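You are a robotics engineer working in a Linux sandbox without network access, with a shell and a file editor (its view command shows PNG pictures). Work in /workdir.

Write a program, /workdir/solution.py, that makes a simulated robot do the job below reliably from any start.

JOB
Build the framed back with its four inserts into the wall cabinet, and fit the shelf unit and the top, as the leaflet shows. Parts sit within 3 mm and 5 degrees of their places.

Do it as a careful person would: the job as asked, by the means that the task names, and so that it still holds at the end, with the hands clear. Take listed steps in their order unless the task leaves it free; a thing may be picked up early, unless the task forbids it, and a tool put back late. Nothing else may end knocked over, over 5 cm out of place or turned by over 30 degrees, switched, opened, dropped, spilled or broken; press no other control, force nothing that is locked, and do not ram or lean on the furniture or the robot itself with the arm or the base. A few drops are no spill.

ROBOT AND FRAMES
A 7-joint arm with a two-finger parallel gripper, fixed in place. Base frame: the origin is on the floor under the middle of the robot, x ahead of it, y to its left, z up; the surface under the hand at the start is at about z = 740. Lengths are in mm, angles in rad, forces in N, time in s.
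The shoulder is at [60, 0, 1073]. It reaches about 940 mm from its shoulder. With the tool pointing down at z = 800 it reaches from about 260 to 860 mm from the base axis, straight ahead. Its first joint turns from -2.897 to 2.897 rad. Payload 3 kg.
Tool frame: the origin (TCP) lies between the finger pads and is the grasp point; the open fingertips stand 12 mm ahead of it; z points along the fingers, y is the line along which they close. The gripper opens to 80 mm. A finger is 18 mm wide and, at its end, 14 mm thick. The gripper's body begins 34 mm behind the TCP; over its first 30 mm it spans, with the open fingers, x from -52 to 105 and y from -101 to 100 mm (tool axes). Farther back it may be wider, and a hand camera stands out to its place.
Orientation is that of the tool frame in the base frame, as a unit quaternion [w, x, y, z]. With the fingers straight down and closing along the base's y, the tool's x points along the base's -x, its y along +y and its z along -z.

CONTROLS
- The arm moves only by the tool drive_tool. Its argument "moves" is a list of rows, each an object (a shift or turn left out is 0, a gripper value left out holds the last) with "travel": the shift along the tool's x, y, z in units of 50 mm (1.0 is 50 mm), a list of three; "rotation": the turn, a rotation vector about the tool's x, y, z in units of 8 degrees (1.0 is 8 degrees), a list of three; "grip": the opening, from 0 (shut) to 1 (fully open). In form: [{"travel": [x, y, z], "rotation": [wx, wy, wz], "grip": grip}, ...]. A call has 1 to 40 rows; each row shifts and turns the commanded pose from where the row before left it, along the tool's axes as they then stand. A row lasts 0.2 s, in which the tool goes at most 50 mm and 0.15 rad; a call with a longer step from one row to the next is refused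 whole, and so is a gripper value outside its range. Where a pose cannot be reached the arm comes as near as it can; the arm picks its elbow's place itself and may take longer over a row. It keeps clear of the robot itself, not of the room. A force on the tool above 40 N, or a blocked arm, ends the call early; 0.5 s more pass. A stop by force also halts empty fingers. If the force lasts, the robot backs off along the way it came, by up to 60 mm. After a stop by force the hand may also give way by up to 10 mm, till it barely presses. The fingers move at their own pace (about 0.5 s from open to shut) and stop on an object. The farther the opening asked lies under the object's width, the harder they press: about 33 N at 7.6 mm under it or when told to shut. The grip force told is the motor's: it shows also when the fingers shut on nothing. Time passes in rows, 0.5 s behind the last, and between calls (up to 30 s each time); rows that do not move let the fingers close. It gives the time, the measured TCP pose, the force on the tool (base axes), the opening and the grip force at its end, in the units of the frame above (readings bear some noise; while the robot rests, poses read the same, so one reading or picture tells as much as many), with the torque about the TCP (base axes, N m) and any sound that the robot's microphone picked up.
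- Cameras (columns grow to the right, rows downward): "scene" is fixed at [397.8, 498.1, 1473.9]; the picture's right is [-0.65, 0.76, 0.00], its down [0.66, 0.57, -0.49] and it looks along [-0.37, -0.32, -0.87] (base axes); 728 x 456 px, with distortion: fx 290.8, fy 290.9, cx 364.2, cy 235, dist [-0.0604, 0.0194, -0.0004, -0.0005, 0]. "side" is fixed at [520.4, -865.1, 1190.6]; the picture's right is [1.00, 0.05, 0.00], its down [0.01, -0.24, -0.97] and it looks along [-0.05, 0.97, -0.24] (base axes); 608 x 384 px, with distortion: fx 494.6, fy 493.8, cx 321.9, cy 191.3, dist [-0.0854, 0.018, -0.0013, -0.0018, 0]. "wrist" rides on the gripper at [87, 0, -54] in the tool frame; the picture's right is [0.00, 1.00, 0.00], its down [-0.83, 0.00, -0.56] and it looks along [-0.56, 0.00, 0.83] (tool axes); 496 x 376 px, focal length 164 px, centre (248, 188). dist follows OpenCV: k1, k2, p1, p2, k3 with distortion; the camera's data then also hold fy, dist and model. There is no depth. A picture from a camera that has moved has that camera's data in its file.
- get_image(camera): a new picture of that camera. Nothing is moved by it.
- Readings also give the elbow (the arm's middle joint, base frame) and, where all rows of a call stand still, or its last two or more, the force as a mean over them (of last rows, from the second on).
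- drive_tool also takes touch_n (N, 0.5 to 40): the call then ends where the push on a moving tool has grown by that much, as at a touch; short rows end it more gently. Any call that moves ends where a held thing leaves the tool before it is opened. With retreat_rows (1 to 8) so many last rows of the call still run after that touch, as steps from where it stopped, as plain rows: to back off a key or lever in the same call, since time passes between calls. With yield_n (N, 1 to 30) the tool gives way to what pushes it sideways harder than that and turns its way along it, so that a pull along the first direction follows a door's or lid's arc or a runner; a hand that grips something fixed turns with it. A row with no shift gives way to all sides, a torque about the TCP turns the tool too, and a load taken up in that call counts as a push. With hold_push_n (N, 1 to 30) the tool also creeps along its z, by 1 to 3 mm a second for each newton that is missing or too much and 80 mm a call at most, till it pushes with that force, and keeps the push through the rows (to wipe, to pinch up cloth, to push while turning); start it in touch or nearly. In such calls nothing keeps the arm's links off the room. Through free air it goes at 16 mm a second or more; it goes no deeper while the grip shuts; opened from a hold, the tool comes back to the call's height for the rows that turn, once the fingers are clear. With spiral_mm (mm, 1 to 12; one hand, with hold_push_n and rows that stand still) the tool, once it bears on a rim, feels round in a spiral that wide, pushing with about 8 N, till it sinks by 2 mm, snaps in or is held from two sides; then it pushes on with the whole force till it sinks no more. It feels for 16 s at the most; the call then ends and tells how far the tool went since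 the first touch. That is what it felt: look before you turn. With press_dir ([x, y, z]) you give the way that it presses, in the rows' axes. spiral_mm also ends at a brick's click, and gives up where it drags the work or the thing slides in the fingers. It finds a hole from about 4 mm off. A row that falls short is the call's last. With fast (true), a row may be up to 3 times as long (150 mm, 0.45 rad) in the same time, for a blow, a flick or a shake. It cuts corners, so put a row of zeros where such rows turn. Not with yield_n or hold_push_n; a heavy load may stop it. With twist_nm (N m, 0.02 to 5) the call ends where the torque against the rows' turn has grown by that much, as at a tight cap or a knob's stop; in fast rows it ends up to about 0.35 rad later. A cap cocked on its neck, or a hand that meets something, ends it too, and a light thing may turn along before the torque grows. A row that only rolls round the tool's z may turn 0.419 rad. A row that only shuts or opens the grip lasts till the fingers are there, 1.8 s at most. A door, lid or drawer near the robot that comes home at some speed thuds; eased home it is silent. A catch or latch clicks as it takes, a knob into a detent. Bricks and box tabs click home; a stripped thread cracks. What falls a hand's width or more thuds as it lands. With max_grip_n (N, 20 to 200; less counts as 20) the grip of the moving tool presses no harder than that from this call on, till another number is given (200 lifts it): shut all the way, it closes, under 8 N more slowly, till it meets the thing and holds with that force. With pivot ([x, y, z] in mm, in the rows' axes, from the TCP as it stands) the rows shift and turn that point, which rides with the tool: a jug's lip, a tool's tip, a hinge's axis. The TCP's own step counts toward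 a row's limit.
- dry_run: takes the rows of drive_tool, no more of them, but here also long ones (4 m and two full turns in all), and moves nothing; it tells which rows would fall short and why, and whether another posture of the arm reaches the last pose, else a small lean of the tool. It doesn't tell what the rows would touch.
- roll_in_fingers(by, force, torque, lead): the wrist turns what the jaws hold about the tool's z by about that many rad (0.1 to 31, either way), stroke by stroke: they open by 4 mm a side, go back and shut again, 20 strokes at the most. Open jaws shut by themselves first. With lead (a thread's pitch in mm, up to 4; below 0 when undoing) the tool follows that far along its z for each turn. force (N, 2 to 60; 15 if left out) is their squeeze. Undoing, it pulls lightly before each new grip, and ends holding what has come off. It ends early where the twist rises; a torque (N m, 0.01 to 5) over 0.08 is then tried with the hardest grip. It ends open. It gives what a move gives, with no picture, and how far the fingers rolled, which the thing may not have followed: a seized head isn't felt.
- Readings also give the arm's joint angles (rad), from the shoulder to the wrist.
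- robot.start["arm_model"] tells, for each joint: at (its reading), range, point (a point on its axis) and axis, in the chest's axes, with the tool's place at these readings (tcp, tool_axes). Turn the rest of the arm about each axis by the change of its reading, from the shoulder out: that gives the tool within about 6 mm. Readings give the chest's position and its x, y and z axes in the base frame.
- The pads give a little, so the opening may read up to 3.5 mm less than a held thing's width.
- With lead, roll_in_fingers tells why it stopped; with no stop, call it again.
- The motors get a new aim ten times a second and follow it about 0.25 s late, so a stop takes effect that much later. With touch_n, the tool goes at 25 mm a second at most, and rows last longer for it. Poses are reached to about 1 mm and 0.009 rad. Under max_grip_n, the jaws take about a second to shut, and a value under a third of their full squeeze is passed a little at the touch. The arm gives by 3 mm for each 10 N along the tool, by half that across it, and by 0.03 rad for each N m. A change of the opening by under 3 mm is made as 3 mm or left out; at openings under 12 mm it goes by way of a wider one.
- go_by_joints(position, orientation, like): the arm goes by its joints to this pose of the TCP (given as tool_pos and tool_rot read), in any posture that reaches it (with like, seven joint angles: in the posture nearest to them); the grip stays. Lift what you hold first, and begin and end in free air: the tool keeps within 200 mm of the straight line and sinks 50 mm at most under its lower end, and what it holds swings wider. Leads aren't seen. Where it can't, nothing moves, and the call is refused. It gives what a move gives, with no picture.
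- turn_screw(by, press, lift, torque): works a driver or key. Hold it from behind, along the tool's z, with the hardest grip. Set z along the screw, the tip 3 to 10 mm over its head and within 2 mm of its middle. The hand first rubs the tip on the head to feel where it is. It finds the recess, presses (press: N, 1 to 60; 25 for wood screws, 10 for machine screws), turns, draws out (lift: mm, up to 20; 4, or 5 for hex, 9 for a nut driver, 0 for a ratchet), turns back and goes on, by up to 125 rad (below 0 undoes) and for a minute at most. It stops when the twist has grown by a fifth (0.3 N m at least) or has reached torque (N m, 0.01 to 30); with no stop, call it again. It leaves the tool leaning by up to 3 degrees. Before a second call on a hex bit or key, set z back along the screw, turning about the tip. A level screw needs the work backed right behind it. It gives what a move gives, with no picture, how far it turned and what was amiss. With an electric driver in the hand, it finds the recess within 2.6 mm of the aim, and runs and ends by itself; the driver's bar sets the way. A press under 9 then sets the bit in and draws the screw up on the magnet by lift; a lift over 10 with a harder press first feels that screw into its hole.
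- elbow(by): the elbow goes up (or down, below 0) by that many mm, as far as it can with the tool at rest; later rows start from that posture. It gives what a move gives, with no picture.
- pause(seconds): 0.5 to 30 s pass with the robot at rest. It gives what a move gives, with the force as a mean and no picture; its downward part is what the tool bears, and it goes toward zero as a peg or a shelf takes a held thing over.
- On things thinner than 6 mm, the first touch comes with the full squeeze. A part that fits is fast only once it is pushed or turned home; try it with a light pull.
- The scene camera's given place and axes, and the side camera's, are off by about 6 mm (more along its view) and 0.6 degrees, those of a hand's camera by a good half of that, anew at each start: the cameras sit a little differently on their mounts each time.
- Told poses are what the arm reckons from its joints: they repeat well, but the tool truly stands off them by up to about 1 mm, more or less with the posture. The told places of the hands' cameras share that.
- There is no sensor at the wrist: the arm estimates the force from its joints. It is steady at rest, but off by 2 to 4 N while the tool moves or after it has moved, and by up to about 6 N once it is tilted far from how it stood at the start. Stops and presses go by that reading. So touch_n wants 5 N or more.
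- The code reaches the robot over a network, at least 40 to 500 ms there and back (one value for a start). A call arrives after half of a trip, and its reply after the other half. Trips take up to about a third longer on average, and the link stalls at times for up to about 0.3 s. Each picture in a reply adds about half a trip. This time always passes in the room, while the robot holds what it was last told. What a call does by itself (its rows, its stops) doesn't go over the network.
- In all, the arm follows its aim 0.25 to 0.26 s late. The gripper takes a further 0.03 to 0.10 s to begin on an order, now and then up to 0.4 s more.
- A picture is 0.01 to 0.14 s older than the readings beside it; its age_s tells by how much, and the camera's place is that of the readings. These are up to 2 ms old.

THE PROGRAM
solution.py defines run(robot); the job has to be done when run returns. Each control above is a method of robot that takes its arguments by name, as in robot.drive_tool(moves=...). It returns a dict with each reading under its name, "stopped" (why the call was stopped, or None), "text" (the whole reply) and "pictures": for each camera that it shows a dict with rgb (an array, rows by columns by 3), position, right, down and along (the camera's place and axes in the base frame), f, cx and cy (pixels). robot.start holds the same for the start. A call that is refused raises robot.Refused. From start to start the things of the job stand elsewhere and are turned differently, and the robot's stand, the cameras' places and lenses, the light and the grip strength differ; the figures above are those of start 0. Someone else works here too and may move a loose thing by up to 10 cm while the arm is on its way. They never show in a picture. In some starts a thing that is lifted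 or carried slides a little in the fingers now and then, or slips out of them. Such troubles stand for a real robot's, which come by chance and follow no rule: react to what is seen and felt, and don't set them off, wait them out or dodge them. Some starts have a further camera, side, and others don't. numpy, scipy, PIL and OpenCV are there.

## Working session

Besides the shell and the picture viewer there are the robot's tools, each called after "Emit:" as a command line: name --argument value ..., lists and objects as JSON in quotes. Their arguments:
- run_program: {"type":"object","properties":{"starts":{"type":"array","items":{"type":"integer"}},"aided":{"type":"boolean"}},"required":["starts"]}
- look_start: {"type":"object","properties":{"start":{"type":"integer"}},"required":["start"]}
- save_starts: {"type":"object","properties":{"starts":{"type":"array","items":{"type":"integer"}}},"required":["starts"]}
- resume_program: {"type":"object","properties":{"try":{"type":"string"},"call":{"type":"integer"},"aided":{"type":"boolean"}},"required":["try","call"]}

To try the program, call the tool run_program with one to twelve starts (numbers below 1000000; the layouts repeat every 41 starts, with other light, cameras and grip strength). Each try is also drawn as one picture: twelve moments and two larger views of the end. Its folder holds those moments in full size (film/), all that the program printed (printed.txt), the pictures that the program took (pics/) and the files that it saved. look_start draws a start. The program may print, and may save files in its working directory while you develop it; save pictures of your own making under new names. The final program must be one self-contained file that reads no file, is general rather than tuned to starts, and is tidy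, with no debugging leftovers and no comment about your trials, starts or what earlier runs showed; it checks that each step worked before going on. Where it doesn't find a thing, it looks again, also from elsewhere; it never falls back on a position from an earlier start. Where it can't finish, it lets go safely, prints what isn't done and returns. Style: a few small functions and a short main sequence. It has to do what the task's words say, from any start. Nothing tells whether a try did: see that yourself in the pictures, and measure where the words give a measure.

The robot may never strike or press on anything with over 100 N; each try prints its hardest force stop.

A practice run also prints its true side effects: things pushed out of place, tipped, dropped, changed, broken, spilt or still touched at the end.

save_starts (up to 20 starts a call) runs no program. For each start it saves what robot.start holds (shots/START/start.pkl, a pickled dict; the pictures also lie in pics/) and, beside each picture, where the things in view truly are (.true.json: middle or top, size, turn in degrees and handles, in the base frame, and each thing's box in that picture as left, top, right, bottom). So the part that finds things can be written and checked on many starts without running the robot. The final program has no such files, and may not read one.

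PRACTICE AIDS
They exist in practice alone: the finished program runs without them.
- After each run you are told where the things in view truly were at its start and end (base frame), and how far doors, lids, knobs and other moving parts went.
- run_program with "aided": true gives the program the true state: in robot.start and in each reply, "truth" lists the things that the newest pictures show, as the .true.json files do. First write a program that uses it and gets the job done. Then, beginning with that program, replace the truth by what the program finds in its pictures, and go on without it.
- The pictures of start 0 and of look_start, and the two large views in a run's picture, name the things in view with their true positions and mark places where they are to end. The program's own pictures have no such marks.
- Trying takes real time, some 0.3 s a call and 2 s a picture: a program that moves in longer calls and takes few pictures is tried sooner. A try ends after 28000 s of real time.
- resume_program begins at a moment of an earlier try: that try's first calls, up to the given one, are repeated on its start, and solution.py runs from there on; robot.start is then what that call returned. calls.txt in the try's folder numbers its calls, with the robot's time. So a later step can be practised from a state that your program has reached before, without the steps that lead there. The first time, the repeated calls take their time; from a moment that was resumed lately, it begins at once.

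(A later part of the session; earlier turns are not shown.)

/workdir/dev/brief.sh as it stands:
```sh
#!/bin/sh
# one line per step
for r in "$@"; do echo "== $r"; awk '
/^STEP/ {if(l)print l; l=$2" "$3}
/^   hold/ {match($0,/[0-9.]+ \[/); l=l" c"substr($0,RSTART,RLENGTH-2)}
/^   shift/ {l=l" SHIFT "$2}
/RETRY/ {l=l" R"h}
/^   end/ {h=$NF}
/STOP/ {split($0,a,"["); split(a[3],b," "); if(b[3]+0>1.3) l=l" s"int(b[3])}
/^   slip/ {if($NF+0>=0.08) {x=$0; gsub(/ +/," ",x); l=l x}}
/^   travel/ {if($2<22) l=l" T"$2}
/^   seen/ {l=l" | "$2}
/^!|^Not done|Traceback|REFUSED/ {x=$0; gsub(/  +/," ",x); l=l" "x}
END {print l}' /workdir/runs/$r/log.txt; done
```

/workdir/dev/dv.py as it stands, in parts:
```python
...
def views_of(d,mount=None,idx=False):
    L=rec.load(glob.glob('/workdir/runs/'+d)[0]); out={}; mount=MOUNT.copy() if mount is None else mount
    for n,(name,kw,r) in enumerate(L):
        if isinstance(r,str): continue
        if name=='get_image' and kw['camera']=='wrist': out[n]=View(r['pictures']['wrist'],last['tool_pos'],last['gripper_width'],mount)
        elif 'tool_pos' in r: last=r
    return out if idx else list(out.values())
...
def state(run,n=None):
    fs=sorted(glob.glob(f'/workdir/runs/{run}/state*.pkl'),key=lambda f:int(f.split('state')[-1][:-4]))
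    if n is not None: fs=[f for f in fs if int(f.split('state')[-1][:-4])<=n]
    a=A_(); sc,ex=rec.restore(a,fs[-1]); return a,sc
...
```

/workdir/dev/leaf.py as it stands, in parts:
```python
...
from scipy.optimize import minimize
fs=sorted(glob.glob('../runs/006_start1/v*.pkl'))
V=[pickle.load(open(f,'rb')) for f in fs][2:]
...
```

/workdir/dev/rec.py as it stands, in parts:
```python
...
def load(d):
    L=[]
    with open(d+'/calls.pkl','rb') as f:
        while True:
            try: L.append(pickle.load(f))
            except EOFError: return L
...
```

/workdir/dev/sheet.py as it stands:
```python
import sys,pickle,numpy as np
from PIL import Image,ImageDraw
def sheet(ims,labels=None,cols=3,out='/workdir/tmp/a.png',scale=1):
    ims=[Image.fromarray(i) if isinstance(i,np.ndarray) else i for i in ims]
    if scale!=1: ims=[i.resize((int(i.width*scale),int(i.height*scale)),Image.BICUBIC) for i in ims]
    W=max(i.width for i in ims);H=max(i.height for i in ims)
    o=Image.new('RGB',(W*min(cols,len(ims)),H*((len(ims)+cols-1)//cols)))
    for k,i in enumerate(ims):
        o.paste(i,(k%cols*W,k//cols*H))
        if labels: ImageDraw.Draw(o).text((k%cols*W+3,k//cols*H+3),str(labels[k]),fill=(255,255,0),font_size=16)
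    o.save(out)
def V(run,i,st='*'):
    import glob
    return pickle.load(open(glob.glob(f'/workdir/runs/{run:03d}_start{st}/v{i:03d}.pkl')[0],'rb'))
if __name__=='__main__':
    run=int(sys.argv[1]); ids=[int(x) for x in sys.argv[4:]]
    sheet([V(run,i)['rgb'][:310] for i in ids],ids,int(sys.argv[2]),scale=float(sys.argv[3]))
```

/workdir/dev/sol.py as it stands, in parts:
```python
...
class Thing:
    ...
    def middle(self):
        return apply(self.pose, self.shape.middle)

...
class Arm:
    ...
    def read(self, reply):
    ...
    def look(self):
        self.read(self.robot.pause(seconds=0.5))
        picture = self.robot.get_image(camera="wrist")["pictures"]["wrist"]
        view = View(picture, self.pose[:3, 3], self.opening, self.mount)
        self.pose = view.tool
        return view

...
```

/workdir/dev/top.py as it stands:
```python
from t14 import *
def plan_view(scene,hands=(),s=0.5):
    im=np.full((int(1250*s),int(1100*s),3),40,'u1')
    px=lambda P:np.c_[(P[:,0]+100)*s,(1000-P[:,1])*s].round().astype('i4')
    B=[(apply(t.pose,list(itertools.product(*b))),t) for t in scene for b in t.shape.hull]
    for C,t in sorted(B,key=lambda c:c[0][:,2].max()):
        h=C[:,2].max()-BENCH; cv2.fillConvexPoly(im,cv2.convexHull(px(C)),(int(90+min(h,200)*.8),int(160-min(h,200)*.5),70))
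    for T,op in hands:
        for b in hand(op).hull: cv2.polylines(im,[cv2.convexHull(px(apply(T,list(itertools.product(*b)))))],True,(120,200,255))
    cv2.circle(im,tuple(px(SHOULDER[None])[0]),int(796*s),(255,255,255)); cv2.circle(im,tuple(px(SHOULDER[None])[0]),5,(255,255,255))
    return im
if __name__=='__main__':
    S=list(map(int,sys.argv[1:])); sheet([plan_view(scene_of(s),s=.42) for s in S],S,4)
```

```bash
cd /workdir && dev/brief.sh 031_start0 031_start1 031_start2 031_start3 031_start4 031_start5 | cut -c1-900
cd dev; cat > t71.py <<'EOF'
from rp import *
ims=[];lab=[]
for run in sys.argv[1:]:
    L=open(f'/workdir/runs/{run}/log.txt').read().split('\n')
    for i,l in enumerate(L):
        if l.startswith('! FAIL'):
            n=int(L[i+1].split()[-1]); a,sc=state(run,n); name=l.split()[2]
            im=plan_view(sc,s=.6)[30:680,40:660].copy()
            for t in sc:
                if lie(t.pose) and t.shape is not LEAFLET: cv2.circle(im,(int((t.middle[0]+100)*.6-40),int((1000-t.middle[1])*.6-30)),8,(255,255,0),2)
            ims.append(im); lab.append(f'{run[4:]} {n} {name}')
sheet(ims,lab,4)
EOF
python3 t71.py 031_start{0,1,2,3,4,5}
```

```text
== 031_start0
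0 insert c3.7 ! practice drop swing ! dropped insert at [553.25 172.32 994.74] home [658.86 133.26 775.78] ! FAIL insert the insert is not found
1 muntin c15.8 ! practice drop low ! dropped muntin at [121.16 460.91 841.56] home [112.93 469.48 783.85] ! found again muntin [44.65 69.3 5.04 94.11 3.78 10.51] [ 0.08 0.99 -0.07] ! measured muntin [44.08 69.74 1.68 90.8 5.07 10.03] [ 0.06 1. -0.01] ! FAIL muntin the hand cannot get at the muntin
2 middle c4.1 ! practice drop low ! dropped middle rail at [281.23 446.88 833.65] home [289.35 454.29 753.01] c4.5 ! OK middle
3 stile c4.1 ! practice drop swing ! dropped stile at [ 241.38 497.95 1047.31] home [227.76 584.11 827.33] ! found again stile [-130.56 259.88 113.36 -38.87 84.07 -46.32] [-0.5 -0.86 0.03] ! found again stile [ -16.44 21.08 86.01 1.2 -112.83 -123.74] [0.15 0.99 0.01] ! FAIL stile the stile is not found ! stopped
== 031_start1
0 muntin c15.0 ! practice drop swing ! dropped muntin at [ 116.05 468.24 1004.48] home [ 42.87 540.19 785.03] ! found again muntin [ 70.77 177.49 52.97 -70.82 -70.36 -66.66] [ 1. -0.02 0.05] ! found again muntin [ 4.03 372.63 14.85 91.31 43.53 91.4 ] [0.62 0.78 0.04] ! found again muntin [ 83.52 365.74 16.59 87.83 -58. -92.46] [-0.54 0.84 0.01] ! measured muntin [ 85.76 368.63 15.75 93.13 -53.34 -94.76] [-0.62 0.78 -0.01] ! FAIL muntin the hand cannot get at the muntin
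1 insert c5.7 ! practice drop swing ! dropped insert at [535.9 219.83 996.19] home [588.63 202.95 776.83] ! found again insert [ 24.32 0.87 18.21 103.11 12.3 14.16] [ 0.05 0.97 -0.23] ! measured insert [ 24.21 1.02 17.52 102.13 12.04 14.54] [ 0.06 0.97 -0.22] ! FAIL insert the hand cannot get at the insert
2 stile c6.0 ! practice drop low ! dropped stile at [160.3 650.18 902.06] home [157.74 654.5 828.06] ! found again stile [-137.3 127.34 1.59 -49.72 91.88 -90.36] [-0.03 -1. 0. ] ! measured stile [-137.75 127.68 1.12 81.36 45.75 45.74] [-0. 1. 0.] SHIFT stile c9.7 T12 ! FAIL stile the arm finds no free way
3 top c8.2 ! practice drop low ! dropped top rail at [174.63 603.82 830.2 ] home [172.44 602.74 754.79] c4.7 ! OK top rail ! stopped
== 031_start2
0 middle c17.8 ! practice drop swing ! dropped middle rail at [415.06 528.74 974.62] home [396. 565.96 754.91] ! found again middle rail [-11.96 -41.27 8.13 -0.16 132.13 122.11] [-0. 1. -0.08] ! measured middle rail [-12.16 -41.16 6.48 0.02 128.34 126.19] [-0. 1. -0.02] ! FAIL middle the hand cannot get at the middle rail
1 insert c4.6 ! practice drop low ! dropped insert at [771.52 232.23 840.49] home [765.33 238.83 777.75] ! found again insert [-25.79 -0.06 8.14 -0.19 7.04 -0.98] [-0.12 -0.01 0.99] ! measured insert [-26.17 0.38 7.65 0.12 7.5 -0.77] [-0.13 -0. 0.99] c6.0 ! OK insert
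2 shelf c3.4 ! practice drop swing ! dropped shelf unit at [777.92 281.79 994.56] home [885.1 248.61 788.35] ! FAIL shelf the shelf unit is not found
3 insert c0.2 ! FAIL insert the shelf unit is not found ! stopped
== 031_start3
0 insert c4.9 ! practice drop swing ! dropped insert at [652.96 119.14 996.13] home [694.09 97.82 775.94] ! found again insert [ 32.48 -64.44 3.33 27.95 101.39 125.16] [0.08 0.98 0.19] ! measured insert [ 32.46 -64.44 3.7 28.37 101.93 124.89] [0.08 0.98 0.18] ! FAIL insert the hand cannot get at the insert
1 muntin ! FAIL muntin the hand cannot get at the muntin
2 middle c4.2 ! practice drop low ! dropped middle rail at [344.2 457.03 832.23] home [350.59 462.2 753.09] c4.4 ! OK middle
3 stile c4.3 ! practice drop swing ! dropped stile at [ 324.74 439.39 1047.42] home [263.23 548.7 827.46] ! found again stile [-93.15 263.2 87.46 -79.39 57.94 -73.7 ] [ 0.2 -0.98 0.01] ! measured stile [-93. 262.11 89.58 -76.74 60.62 -69.69] [ 0.12 -0.99 0. ] ! FAIL stile the hand cannot get at the stile ! stopped
== 031_start4
0 muntin c15.0 ! practice drop swing ! dropped muntin at [ 195.59 564.49 1005.34] home [ 77.87 646.15 785.04] ! found again muntin [ 110.85 -48.33 48.55 50.64 -97.95 -102.42] [-0.11 0.99 -0. ] ! measured muntin [111.03 -48.6 46.52 44.82 -98.6 -98.86] [-0.01 1. -0. ] c3.8  #88 go_by_joints REFUSED it found no way there; nothing moved  #90 go_by_joints REFUSED it found no way there; nothing moved  #92 go_by_joints REFUSED it found no way there; nothing moved ! FAIL muntin the arm cannot go there: it found no way there; nothing moved
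1 insert c3.5 ! practice drop swing ! dropped insert at [483.62 395.6 997.22] home [623.81 309.56 777.13] ! found again insert [137.87 -63.38 45.54 102.35 -18.76 -23.05] [-0.06 0.99 -0.14] ! measured insert [138.71 -63.44 44.14 101.65 -18.55 -23.47] [-0.07 0.99 -0.13] ! rake insert [464.45 548.96 770.58] [ 0. 75. 0.] ! rake insert [475.43 556.13 769.68] [-37.5 64.95 0. ] ! found again insert [ -16.84 -1.78 72.98 6.08 -178.84 10.49] [-0. 1. 0.01] ! measured insert [ -16.72 -2.26 73.18 5.59 -178.91 11.6 ] [0. 1. 0.] ! rake insert [458.19 595.36 757.2 ] [ 64.95 -37.5 0. ] ! rake insert [487.62 560.98 757.05] [-37.5 64.95 0. ] ! found again insert [18.54 -0.32 -3.39 -0.49 0.12 -0.64] [-0.01 1. 0.01] ! measured insert [18.35 -0.47 -3.35 0.19 0.01 -0.06] [-0. 1. -0.] ! rake insert [470.23 599.4 756.88] [ 37.5 -64.95 0. ] ! found again insert [24.68 0.3 -4.05 -0.52 0.06 -0.08] [-0. 1. 0.01] ! m
2 stile c8.9 ! practice drop low ! dropped stile at [189.63 761.99 899.48] home [192.39 760.82 828.38] ! found again stile [-19.53 12.56 34.21 -60.64 82.59 -75.34] [-0.06 -1. -0.04] ! measured stile [-19.81 12.33 33.98 76.29 60.69 57.55] [-0.02 1. -0.03] ! rake stile [214.64 737.27 797.96] [75. 0. 0.] ! found again stile [33.84 9.97 13.77 10.07 -8.79 -1.11] [-0.05 0.98 -0.2 ] ! measured stile [33.36 9.76 14.02 9.73 -8.63 -5.16] [-0.12 0.97 -0.19] ! rake stile [290.93 712.52 800.1 ] [75. 0. 0.] ! found again stile [ 38. -36.48 9.51 -9.84 -34.22 13.43] [0.06 1. 0. ] ! measured stile [ 38.11 -37.49 9.14 -8.49 -34.44 9.5 ] [-0.01 1. 0. ] ! FAIL stile the hand cannot get at the stile
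3 top c4.2 ! practice drop low ! dropped top rail at [216.2 711.06 839.16] home [209.68 704.68 755.52] c3.7 ! OK top rail ! stopped
== 031_start5
0 middle c10.2 ! practice drop swing ! dropped middle rail at [253.76 538.96 974.72] home [182.73 599.69 754.3 ] ! found again middle rail [-174.96 -148.28 24.31 -2.99 -3.08 -91.46] [-0. -0. 1.] ! FAIL middle the hand cannot get at the middle rail
1 insert c13.2 ! practice drop low ! dropped insert at [517.69 203.03 845.95] home [517.7 203.62 777.19] ! found again insert [-4.27 0.78 6.8 -7.2 6.36 -0.34] [-0.11 -0.13 0.99] ! measured insert [-3.94 0.53 6.52 -7.38 5.98 -0.36] [-0.1 -0.13 0.99] c13.7 slip [-26. -12.] 0.13 nan +0.13 ! OK insert
2 shelf c0.8 ! dropped shelf unit at [644.26 279.07 878.34] home [644.19 279.37 788.01] ! found again shelf unit [ -9.84 -23.95 0.52 -0.03 0.03 -12.4 ] [-0. 0. 1.] c0.8 ! practice drop swing ! dropped shelf unit at [ 568.83 301.04 1006.78] home [656.39 256.81 787.86] ! found again shelf unit [ 3.6 -177.07 46.14 -0.73 -0.93 89.04] [0. 0. 1.] c0.0 ! found again shelf unit [-0.59 -7.47 1.44 0.04 0.18 0.13] [-0. 0. 1.] c0.0 ! OK shelf
3 insert c3.8 ! found again insert [ 1.62 1.8 1.11 8.76 -1.02 -0.13] [0.02 0.15 0.99] ! measured insert [-0.14 1.09 0.28 7.82 -0.09 0.14] [0. 0.13 0.99] c12.5 ! practice drop swing ! dropped insert at [532.87 253.49 996.95] home [550.5 236.62 777.47] ! found again insert [-18.41 46.8 1.33 56.48 77.34 56.99] [-0.16 0.99 -0.01] ! measured insert [-18.51 46.81 2.02 56.47 77.37 56.87] [-0.16 0.99 -0.01] ! rake insert [630.23 294.61 760.86] [ 0. 75. 0.] ! FAIL insert the hand cannot get at the insert ! stopped
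```

View /workdir/tmp/a.png

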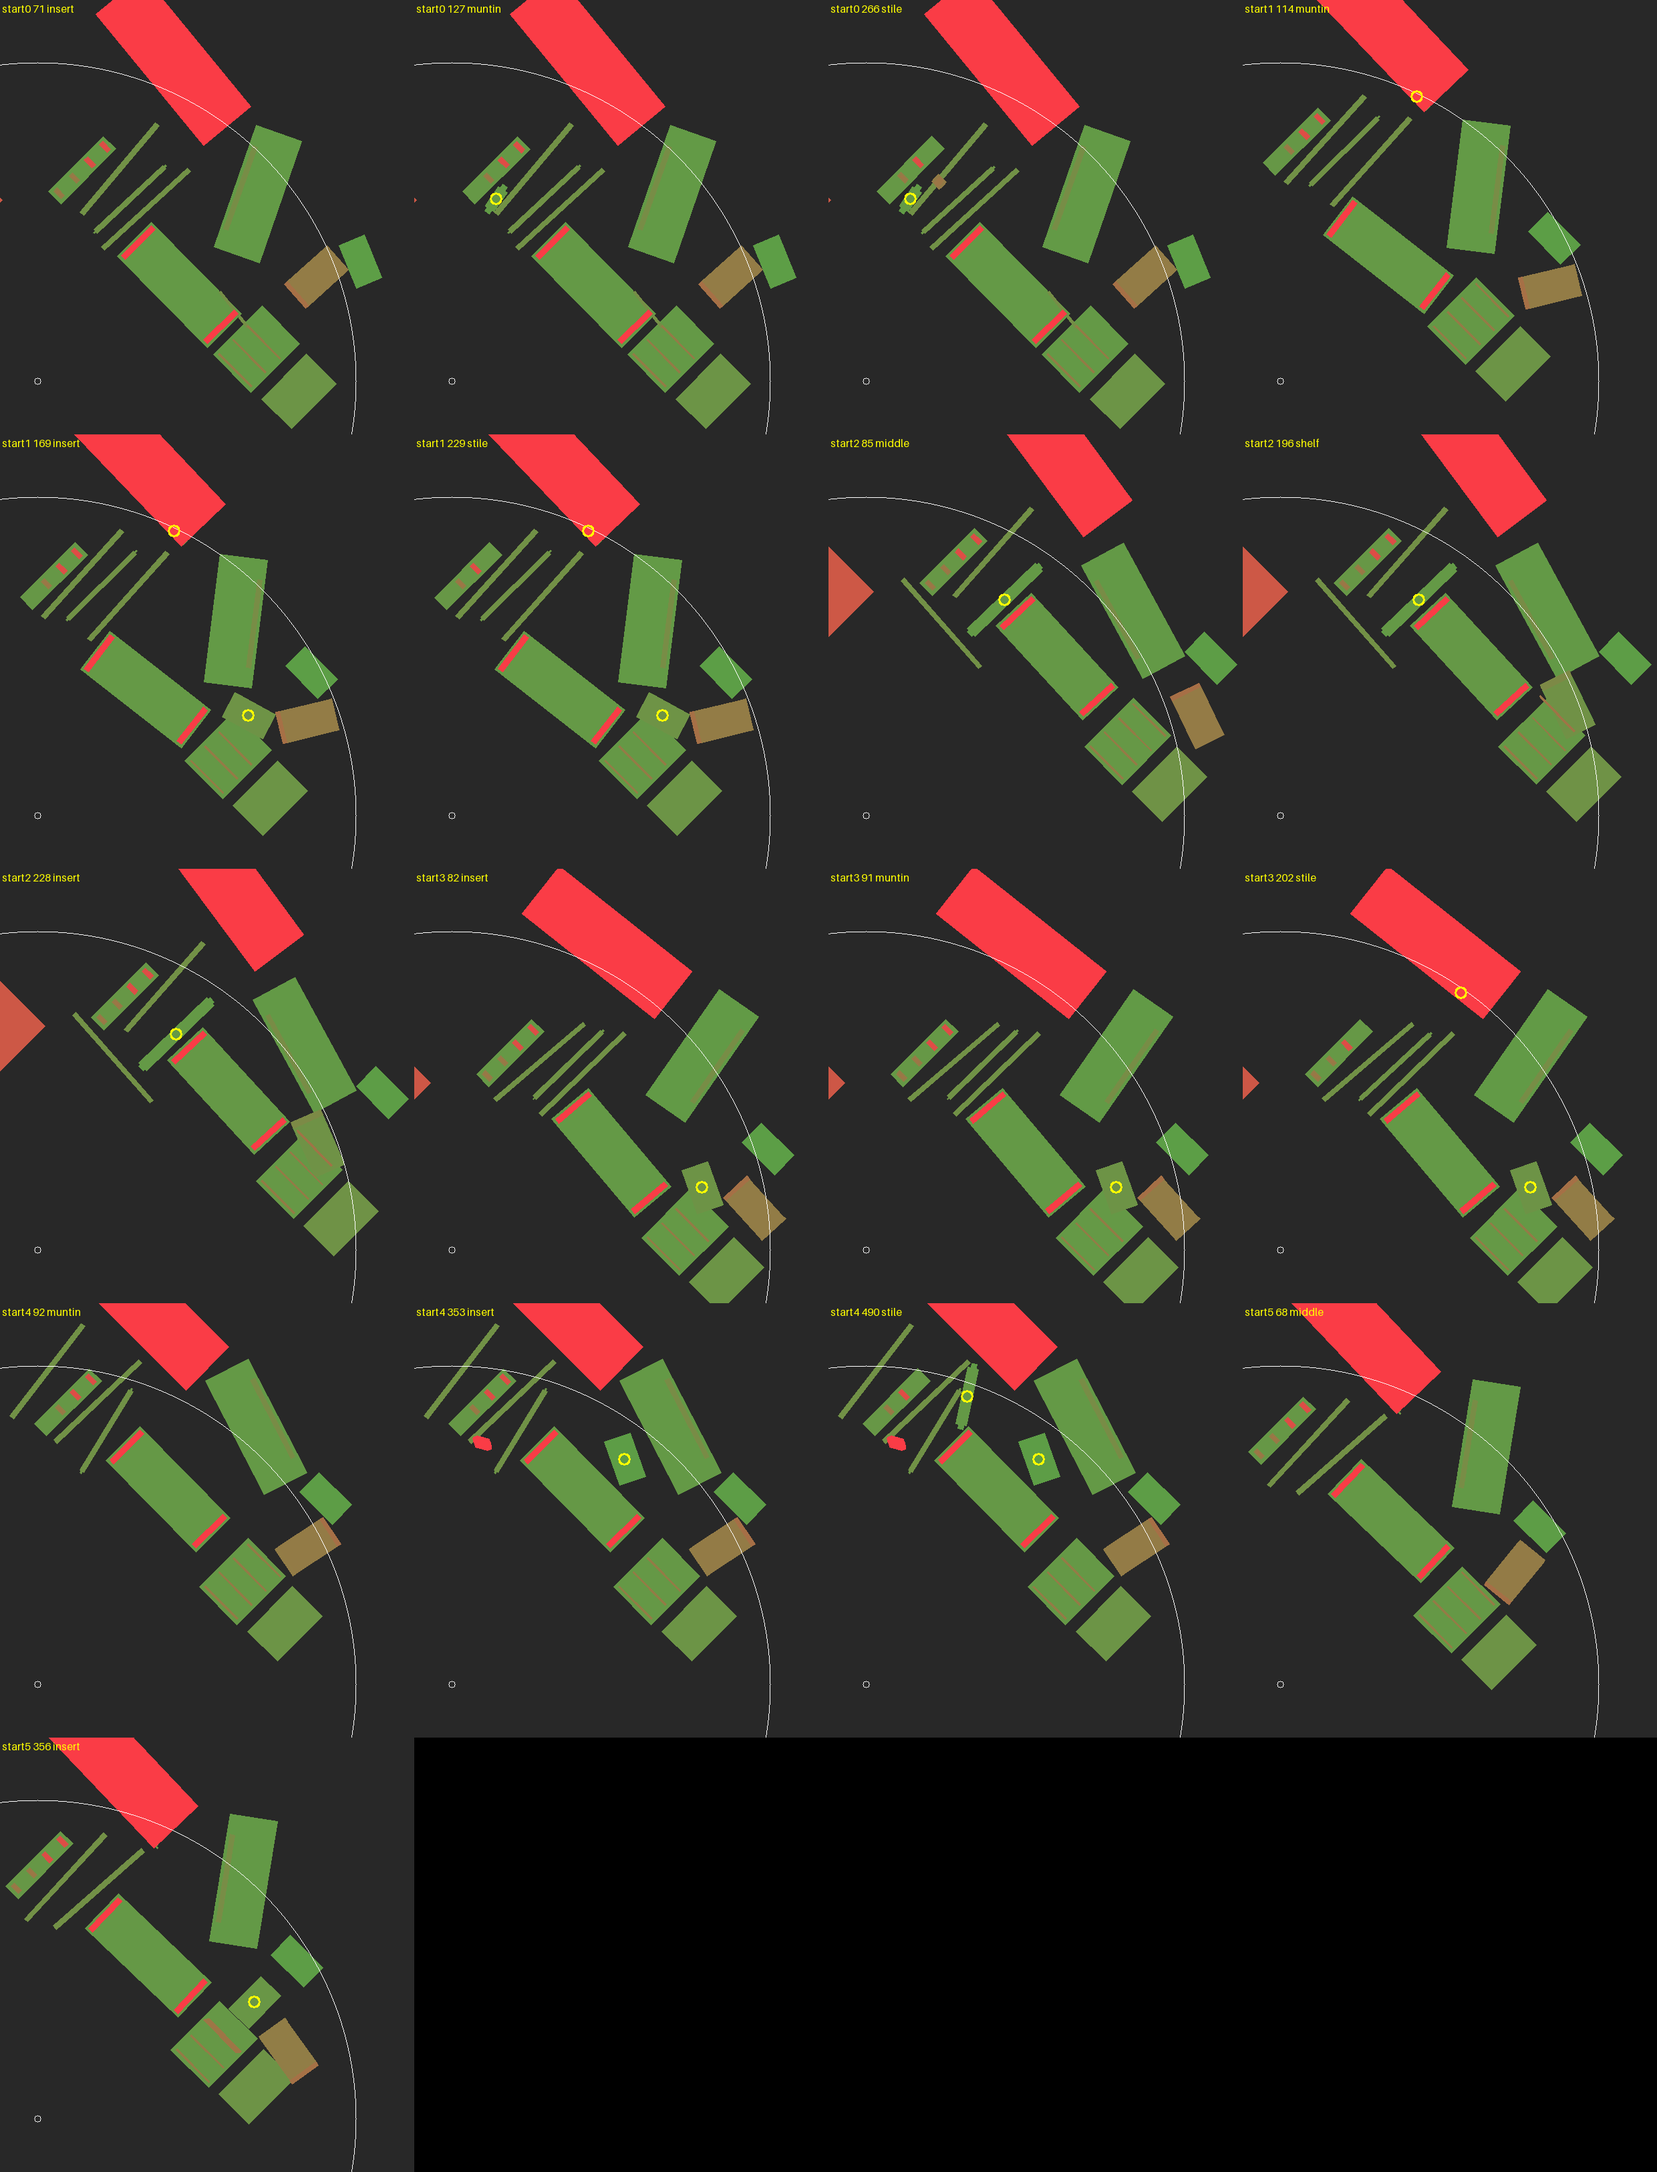

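```bash
cd /workdir/dev && cat > t72.py <<'EOF'
from dv import *
import re
tot=0; G=0
for d in sorted(glob.glob('/workdir/runs/0[23]*_start*')):
    if not os.path.exists(d+'/log.txt'): continue
    rows=[];step='';held=None;prac=False;n=0;ev=[]
    for l in open(d+'/log.txt'):
        if l.startswith('STEP'): step=l[5:].strip()
        if 'practice drop' in l: held=None
        m=re.match(r'  #(\d+) (\w+) t=([\d.]+) p=\[(.*?)\].* w=([-\d.]+)',l)
        if l.startswith('   gripped') and rows: held=rows[-1]; n+=1; hist=[]
        if m:
            r=(int(m[1]),m[2],float(m[3]),np.array(m[4].split(','),float),float(m[5])); rows.append(r)
            if held:
                hist.append(r)
                if r[4]>held[4]+3: held=None
                elif r[4]<1.5:
                    a=hist[-2] if len(hist)>1 else held
                    ev.append(f"   grip {n} [{step}] t={held[2]:.0f} {r[1]} dt {a[2]-held[2]:.1f}..{r[2]-held[2]:.1f} dz {a[3][2]-held[3][2]:.0f}..{r[3][2]-held[3][2]:.0f} dxy {norm((a[3]-held[3])[:2]):.0f}..{norm((r[3]-held[3])[:2]):.0f}"); held=None
    G+=n; tot+=n>0
    st=int(d.split('start')[-1])
    if ev: print(d[14:],'layout',st%41,'grips',n); print('\n'.join(ev))
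print(tot,G)
EOF
python3 t72.py; grep -h "^   slip" ../runs/02[4-9]*/log.txt ../runs/03*/log.txt | awk '$NF>0.12' | wc -l;  grep  "^   slip" ../runs/02[4-9]*/log.txt ../runs/03*/log.txt | awk '$NF>0.12' | sed 's/..\/runs\///; s/\/log.txt://' | tr -s ' ' | head -30
```

```text
024_start46 layout 5 grips 4
   grip 4 [2 stile] t=285 drive dt 1.9..3.1 dz 30..90 dxy 0..0
025_start127 layout 4 grips 8
   grip 8 [4 insert] t=441 drive dt 1.8..3.1 dz 30..90 dxy 1..1
028_start194 layout 30 grips 3
   grip 2 [0 bottom rail] t=130 go_by dt 7.7..11.5 dz 435..371 dxy 0..154
028_start54 layout 13 grips 3
   grip 3 [2 stile] t=195 drive dt 1.8..3.0 dz 30..90 dxy 1..1
028_start64 layout 23 grips 9
   grip 9 [5 insert] t=472 go_by dt 2.9..3.9 dz 89..90 dxy 1..1
030_start194 layout 30 grips 10
   grip 5 [2 stile] t=390 drive dt 2.0..8.3 dz 48..16 dxy 1..96
030_start3 layout 3 grips 11
   grip 1 [0 bottom rail] t=79 drive dt 1.8..3.1 dz 30..90 dxy 0..0
   grip 5 [2 stile] t=331 drive dt 0.0..3.1 dz 0..130 dxy 0..1
030_start64 layout 23 grips 15
   grip 2 [0 bottom rail] t=101 go_by dt 2.9..6.7 dz 90..246 dxy 0..171
031_start5 layout 5 grips 7
   grip 4 [2 shelf] t=273 drive dt 1.8..2.8 dz 30..90 dxy 1..0
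53 449
8
025_start69 slip [ 0.25 -3. ] 0.63 0.57 +0.47
028_start110 slip [-13.5 8.2] 0.64 0.62 +0.32
028_start110 slip [-16.75 2.8 ] 0.55 0.74 +0.26
028_start52 slip [-11.75 -2. ] 0.51 0.54 +0.41
028_start55 slip [0.75 1. ] 0.75 0.57 +0.15
028_start70 slip [0.5 1.8] 0.73 0.79 +0.21
028_start72 slip [-0.25 -1.8 ] 0.64 0.62 +0.41
031_start5 slip [-26. -12.] 0.13 nan +0.13
```

```bash
cd /workdir/dev && cat > t73.py <<'EOF'
from rp import *
def after_drop(run,step):
    ids=[];on=False;s=None
    for l in open(f'/workdir/runs/{run}/log.txt'):
        if l.startswith('STEP'): s=int(l.split()[1]); on=False
        if l.startswith('! dropped') and s==step: on=True; ids=[]
        if on and l.strip().endswith('picture'): ids.append(int(l.split()[0][1:]))
    return ids
if __name__=='__main__':
  ims=[];lab=[]
  for run,step in (('031_start0',0),('031_start0',3),('031_start3',3),('031_start5',0),('031_start2',2),('031_start1',2)):
    a,sc=state(run); vs=views_of(run,a.mount,True); ids=after_drop(run,step)
    for i in ids[:3]: ims.append(vs[i].image.clip(0,255).astype('u1')[:300]); lab.append(f'{run[4:]} {step} #{i}')
  sheet([cv2.resize(i,None,fx=1.25,fy=1.25) for i in ims],lab,3)
EOF
python3 t73.py
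```

```text
(no output)
```

View /workdir/tmp/a.png

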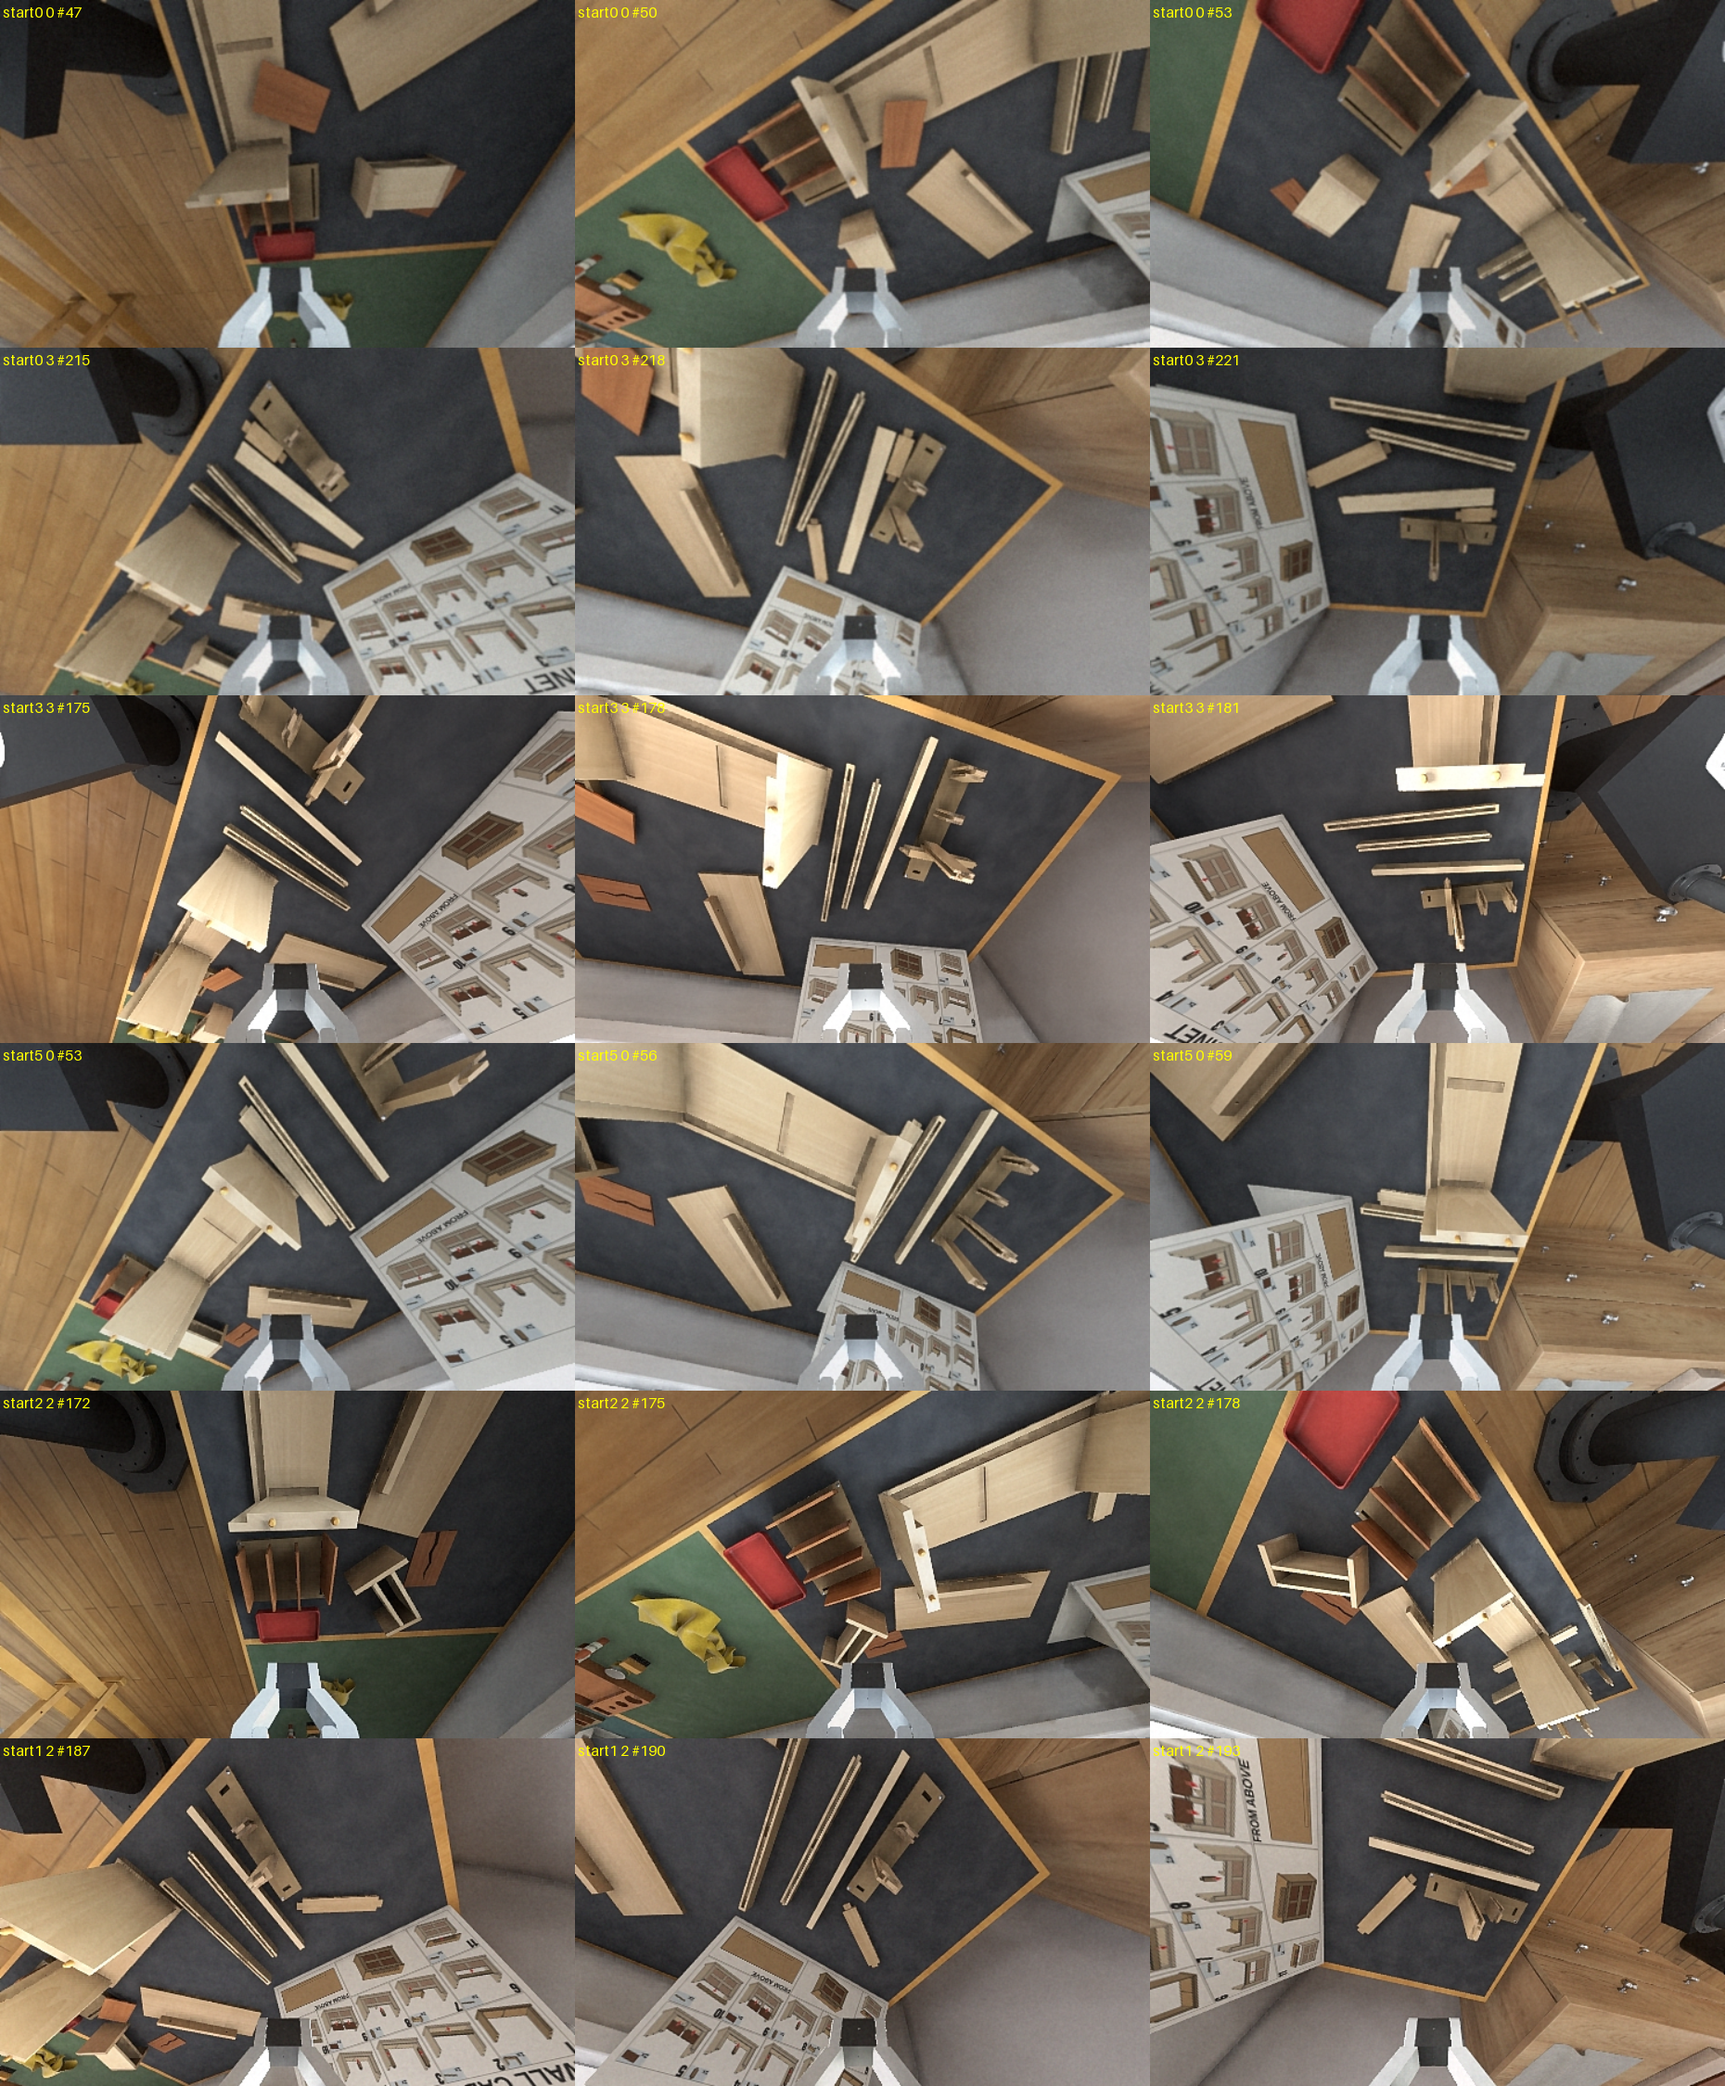

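```bash
cd /workdir && grep -A8 "^! rake" runs/031_start4/log.txt | grep -v "travel\|picture\|^--" | sed 's/ T=\[[^]]*\]//' | cut -c1-170 | head -48; cd dev; python3 - <<'EOF'
from rp import *
L=rec.load('/workdir/runs/031_start4')
k=0
for n,(nm,kw,r) in enumerate(L):
    if 'hold_push_n' in kw:
        k+=1
        if k<3: print(n,r['text'][:700])
EOF
```

```text
! rake insert [464.45 548.96 770.58] [ 0. 75.  0.]
  #152 drive t=270.1 p=[451.3, 531.8, 1060.3] F=[-1.5, -2.5, -0.9] w=0.0 
  #153 go_by t=273.9 p=[464.8, 548.5, 831.0] F=[0.4, -1.2, 0.7] w=0.0 
  #154 drive t=276.9 p=[464.8, 549.4, 774.2] F=[0.2, -2.3, 0.6] w=0.0 
  #155 drive t=284.7 p=[465.3, 624.2, 756.5] F=[0.2, -4.1, 6.0] w=0.0 
  #156 drive t=286.4 p=[464.4, 623.8, 833.6] F=[-1.3, 0.7, 0.3] w=0.0 
  #157 drive t=287.9 p=[464.8, 623.2, 894.2] F=[0.4, -1.4, -1.3] w=0.0 
! rake insert [475.43 556.13 769.68] [-37.5   64.95   0.  ]
  #176 drive t=315.4 p=[440.0, 539.6, 1060.2] F=[-1.7, -1.2, -1.5] w=0.0 
  #177 go_by t=318.2 p=[475.6, 556.0, 829.8] F=[-0.2, -1.2, 0.8] w=0.0 
  #178 drive t=321.2 p=[475.4, 556.4, 772.9] F=[-1.1, -1.6, 0.4] w=0.0 
  #179 drive t=329.0 p=[438.1, 620.1, 756.5] F=[3.2, -3.3, 7.7] w=0.0 
  #180 drive t=330.7 p=[437.2, 620.2, 833.2] F=[-1.8, -0.2, -2.1] w=0.0 
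  #181 go_by t=332.9 p=[414.2, 556.6, 1059.6] F=[1.0, -0.6, 0.3] w=0.0 
! rake insert [458.19 595.36 757.2 ] [ 64.95 -37.5    0.  ]
  #217 drive t=399.1 p=[426.5, 548.7, 1060.4] F=[-0.7, 0.5, -0.4] w=0.0 
  #218 go_by t=403.2 p=[458.3, 595.2, 937.5] F=[-1.5, -1.3, -0.7] w=0.0 
  #219 drive t=408.7 p=[458.3, 595.6, 817.2] F=[-0.4, -2.2, -1.7] w=0.0 
  #220 drive t=411.6 p=[458.2, 595.3, 760.4] F=[-1.3, -0.3, 0.3] w=0.0 
  #221 drive t=419.5 p=[522.1, 559.5, 756.6] F=[-2.8, 1.6, 9.2] w=0.0 
  #222 drive t=421.1 p=[522.5, 558.0, 833.4] F=[-0.3, -1.2, -1.6] w=0.0 
! rake insert [487.62 560.98 757.05] [-37.5   64.95   0.  ]
  #241 drive t=449.1 p=[446.0, 535.5, 1060.6] F=[-2.1, 1.0, -0.4] w=0.0 
  #242 go_by t=453.1 p=[487.8, 560.9, 816.7] F=[-1.8, -2.3, 0.5] w=0.0 
  #243 drive t=456.1 p=[487.5, 561.1, 760.0] F=[-0.3, 0.2, -1.6] w=0.0 
  #244 drive t=463.9 p=[451.2, 625.4, 756.5] F=[2.5, -0.3, 6.8] w=0.0 
  #245 drive t=465.5 p=[451.0, 625.9, 834.0] F=[-1.7, -1.8, -1.3] w=0.0 
  #246 drive t=467.2 p=[451.6, 625.3, 926.7] F=[-1.1, 0.2, -2.0] w=0.0 
! rake insert [470.23 599.4  756.88] [ 37.5  -64.95   0.  ]
  #281 drive t=529.5 p=[432.6, 544.5, 1060.3] F=[-0.2, 0.0, -0.1] w=0.0 
  #282 go_by t=533.6 p=[470.1, 599.6, 816.9] F=[-1.2, -0.6, 2.4] w=0.0 
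  #283 drive t=536.5 p=[470.5, 599.1, 760.1] F=[-0.2, 0.3, 1.6] w=0.0 
  #284 drive t=544.4 p=[505.3, 538.3, 756.9] F=[-3.5, 3.7, 8.9] w=0.0 
  #285 drive t=546.1 p=[506.0, 533.8, 830.7] F=[-1.2, -0.6, -0.6] w=0.0 
  #286 drive t=548.0 p=[504.7, 533.9, 940.5] F=[-0.7, -0.5, -2.2] w=0.0 
! rake insert [500.98 544.9  756.99] [-37.5   64.95   0.  ]
  #320 drive t=606.2 p=[474.8, 513.2, 1059.9] F=[0.8, -0.1, -2.1] w=0.0 
  #321 go_by t=610.1 p=[501.1, 544.8, 936.9] F=[-2.1, -1.0, 0.4] w=0.0 
  #322 drive t=615.5 p=[500.9, 545.0, 817.1] F=[0.2, -2.0, 1.4] w=0.0 
  #323 drive t=618.5 p=[500.7, 544.9, 760.0] F=[-0.3, -0.7, 0.8] w=0.0 
  #324 drive t=626.1 p=[464.1, 609.9, 756.7] F=[1.2, -4.9, 9.3] w=0.0 
  #325 drive t=627.8 p=[463.5, 609.1, 832.9] F=[0.9, -1.2, -2.0] w=0.0 
! rake stile [214.64 737.27 797.96] [75.  0.  0.]
  #408 drive t=784.9 p=[213.7, 641.4, 1059.9] F=[0.0, -1.3, -1.0] w=0.0 
  #409 go_by t=788.3 p=[170.5, 528.2, 1200.3] F=[-0.9, -0.5, 0.5] w=0.0 
  #410 go_by t=790.6 p=[214.1, 737.3, 897.3] F=[-1.0, -2.6, 0.0] w=0.0 
  #411 drive t=792.9 p=[214.7, 737.1, 858.5] F=[-0.6, 0.2, -0.8] w=0.0 
  #412 drive t=795.8 p=[214.4, 736.8, 800.6] F=[-2.7, 0.5, 3.0] w=0.0 
155 clock: 284.7
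tool_pos: [465.3, 624.2, 756.5]
tool_rot: [0.0, -0.001, 1.0, 0.0]
wrist_force: [0.2, -4.1, 6.0]
torque: [0.44, -0.25, -0.13]
gripper_width: 0.0
grip_force: 27.4
joint angles: [0.991, 1.051, 0.005, 1.251, -0.005, 0.84, 0.997]
elbow: [232.1, 264.0, 1158.0]
joints allow a turn about the tool's z of: [1.222, -5.061]
the forearm leant on something, up to 5 N
chest position: [-0.0, -0.3, 1073.1]
chest axes: [[1.0, 0.0, 0.0001], [0.0, 1.0, 0.0002], [-0.0001, -0.0002, 1.0]]
179 clock: 329.0
tool_pos: [438.1, 620.1, 756.5]
tool_rot: [0.001, -0.382, 0.924, 0.0]
wrist_force: [3.2, -3.3, 7.7]
torque: [0.14, -0.03, -0.17]
gripper_width: 0.0
grip_force: 28.0
joint angles: [1.007, 0.988, 0.021, 1.372, -0.026, 0.78, 0.253]
elbow: [223.9, 262.2, 1178.0]
joints allow a turn about the tool's z of: [2.094, -4.363]
the forearm leant on something, up to 9 N
chest position: [0.1, -0.4, 1073.1]
chest axes: [[1.0, 0.0, 0.0], [0.0, 1.0, 0.0003], [0.0, -0.0003, 1.0]]
```

```bash
cd /workdir/dev; python3 - <<'EOF'
from rp import *
import re
C=collections.Counter(); ex=collections.defaultdict(list)
for d in sorted(glob.glob('/workdir/runs/028_*')+glob.glob('/workdir/runs/03*')):
    for n,(nm,kw,r) in enumerate(rec.load(d)):
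        if isinstance(r,str) or nm=='get_image' or n==0: continue
        for l in r['text'].split('\n'):
            k=re.sub(r'[-\d.]+','#',l)[:70]
            if k.split(':')[0] in('clock','tool_pos','tool_rot','wrist_force','torque','gripper_width','grip_force','joint angles','elbow','chest position','chest axes') or k.startswith('joints allow') or k.startswith(('truth','{','[')): continue
            C[k]+=1; ex[k].append((d[14:],n,l[-22:]))
for k,c in C.most_common(25): print(c,k,ex[k][:8] if 'lean' in k else '')
EOF
```

```text
3349 mean force: [#, #, #] 
201 stopped in row #: the force on the tool changed by as much as was aske 
82 hardest press of base, trunk or arm so far: # N 
82 stops so far: # 
19 heard: thud 
14 stops so far: #, the hardest at # N 
5 stopped in row #: the held thing left the tool; the commanded pose is  
4 the wrist leant on something, up to # N [('031_start4', 284, 'n something, up to 7 N'), ('031_start4', 285, 'n something, up to 4 N'), ('031_start4', 454, ' something, up to 46 N'), ('031_start4', 455, 'n something, up to 8 N')]
3 stopped: the held thing left the tool; the commanded pose is now the m 
3 heard: thud, thud 
3 the forearm leant on something, up to # N [('031_start4', 155, 'n something, up to 5 N'), ('031_start4', 179, 'n something, up to 9 N'), ('031_start5', 337, 'n something, up to 8 N')]
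1 heard: thud, thud, thud 
1 out of reach, approached as far as the arm can: row # (row #: the arm  
1 stopped in row #: the arm was blocked (hand on something outside); the 
1 stopped in row #: the force on the tool passed its limit at # N (the r 
```

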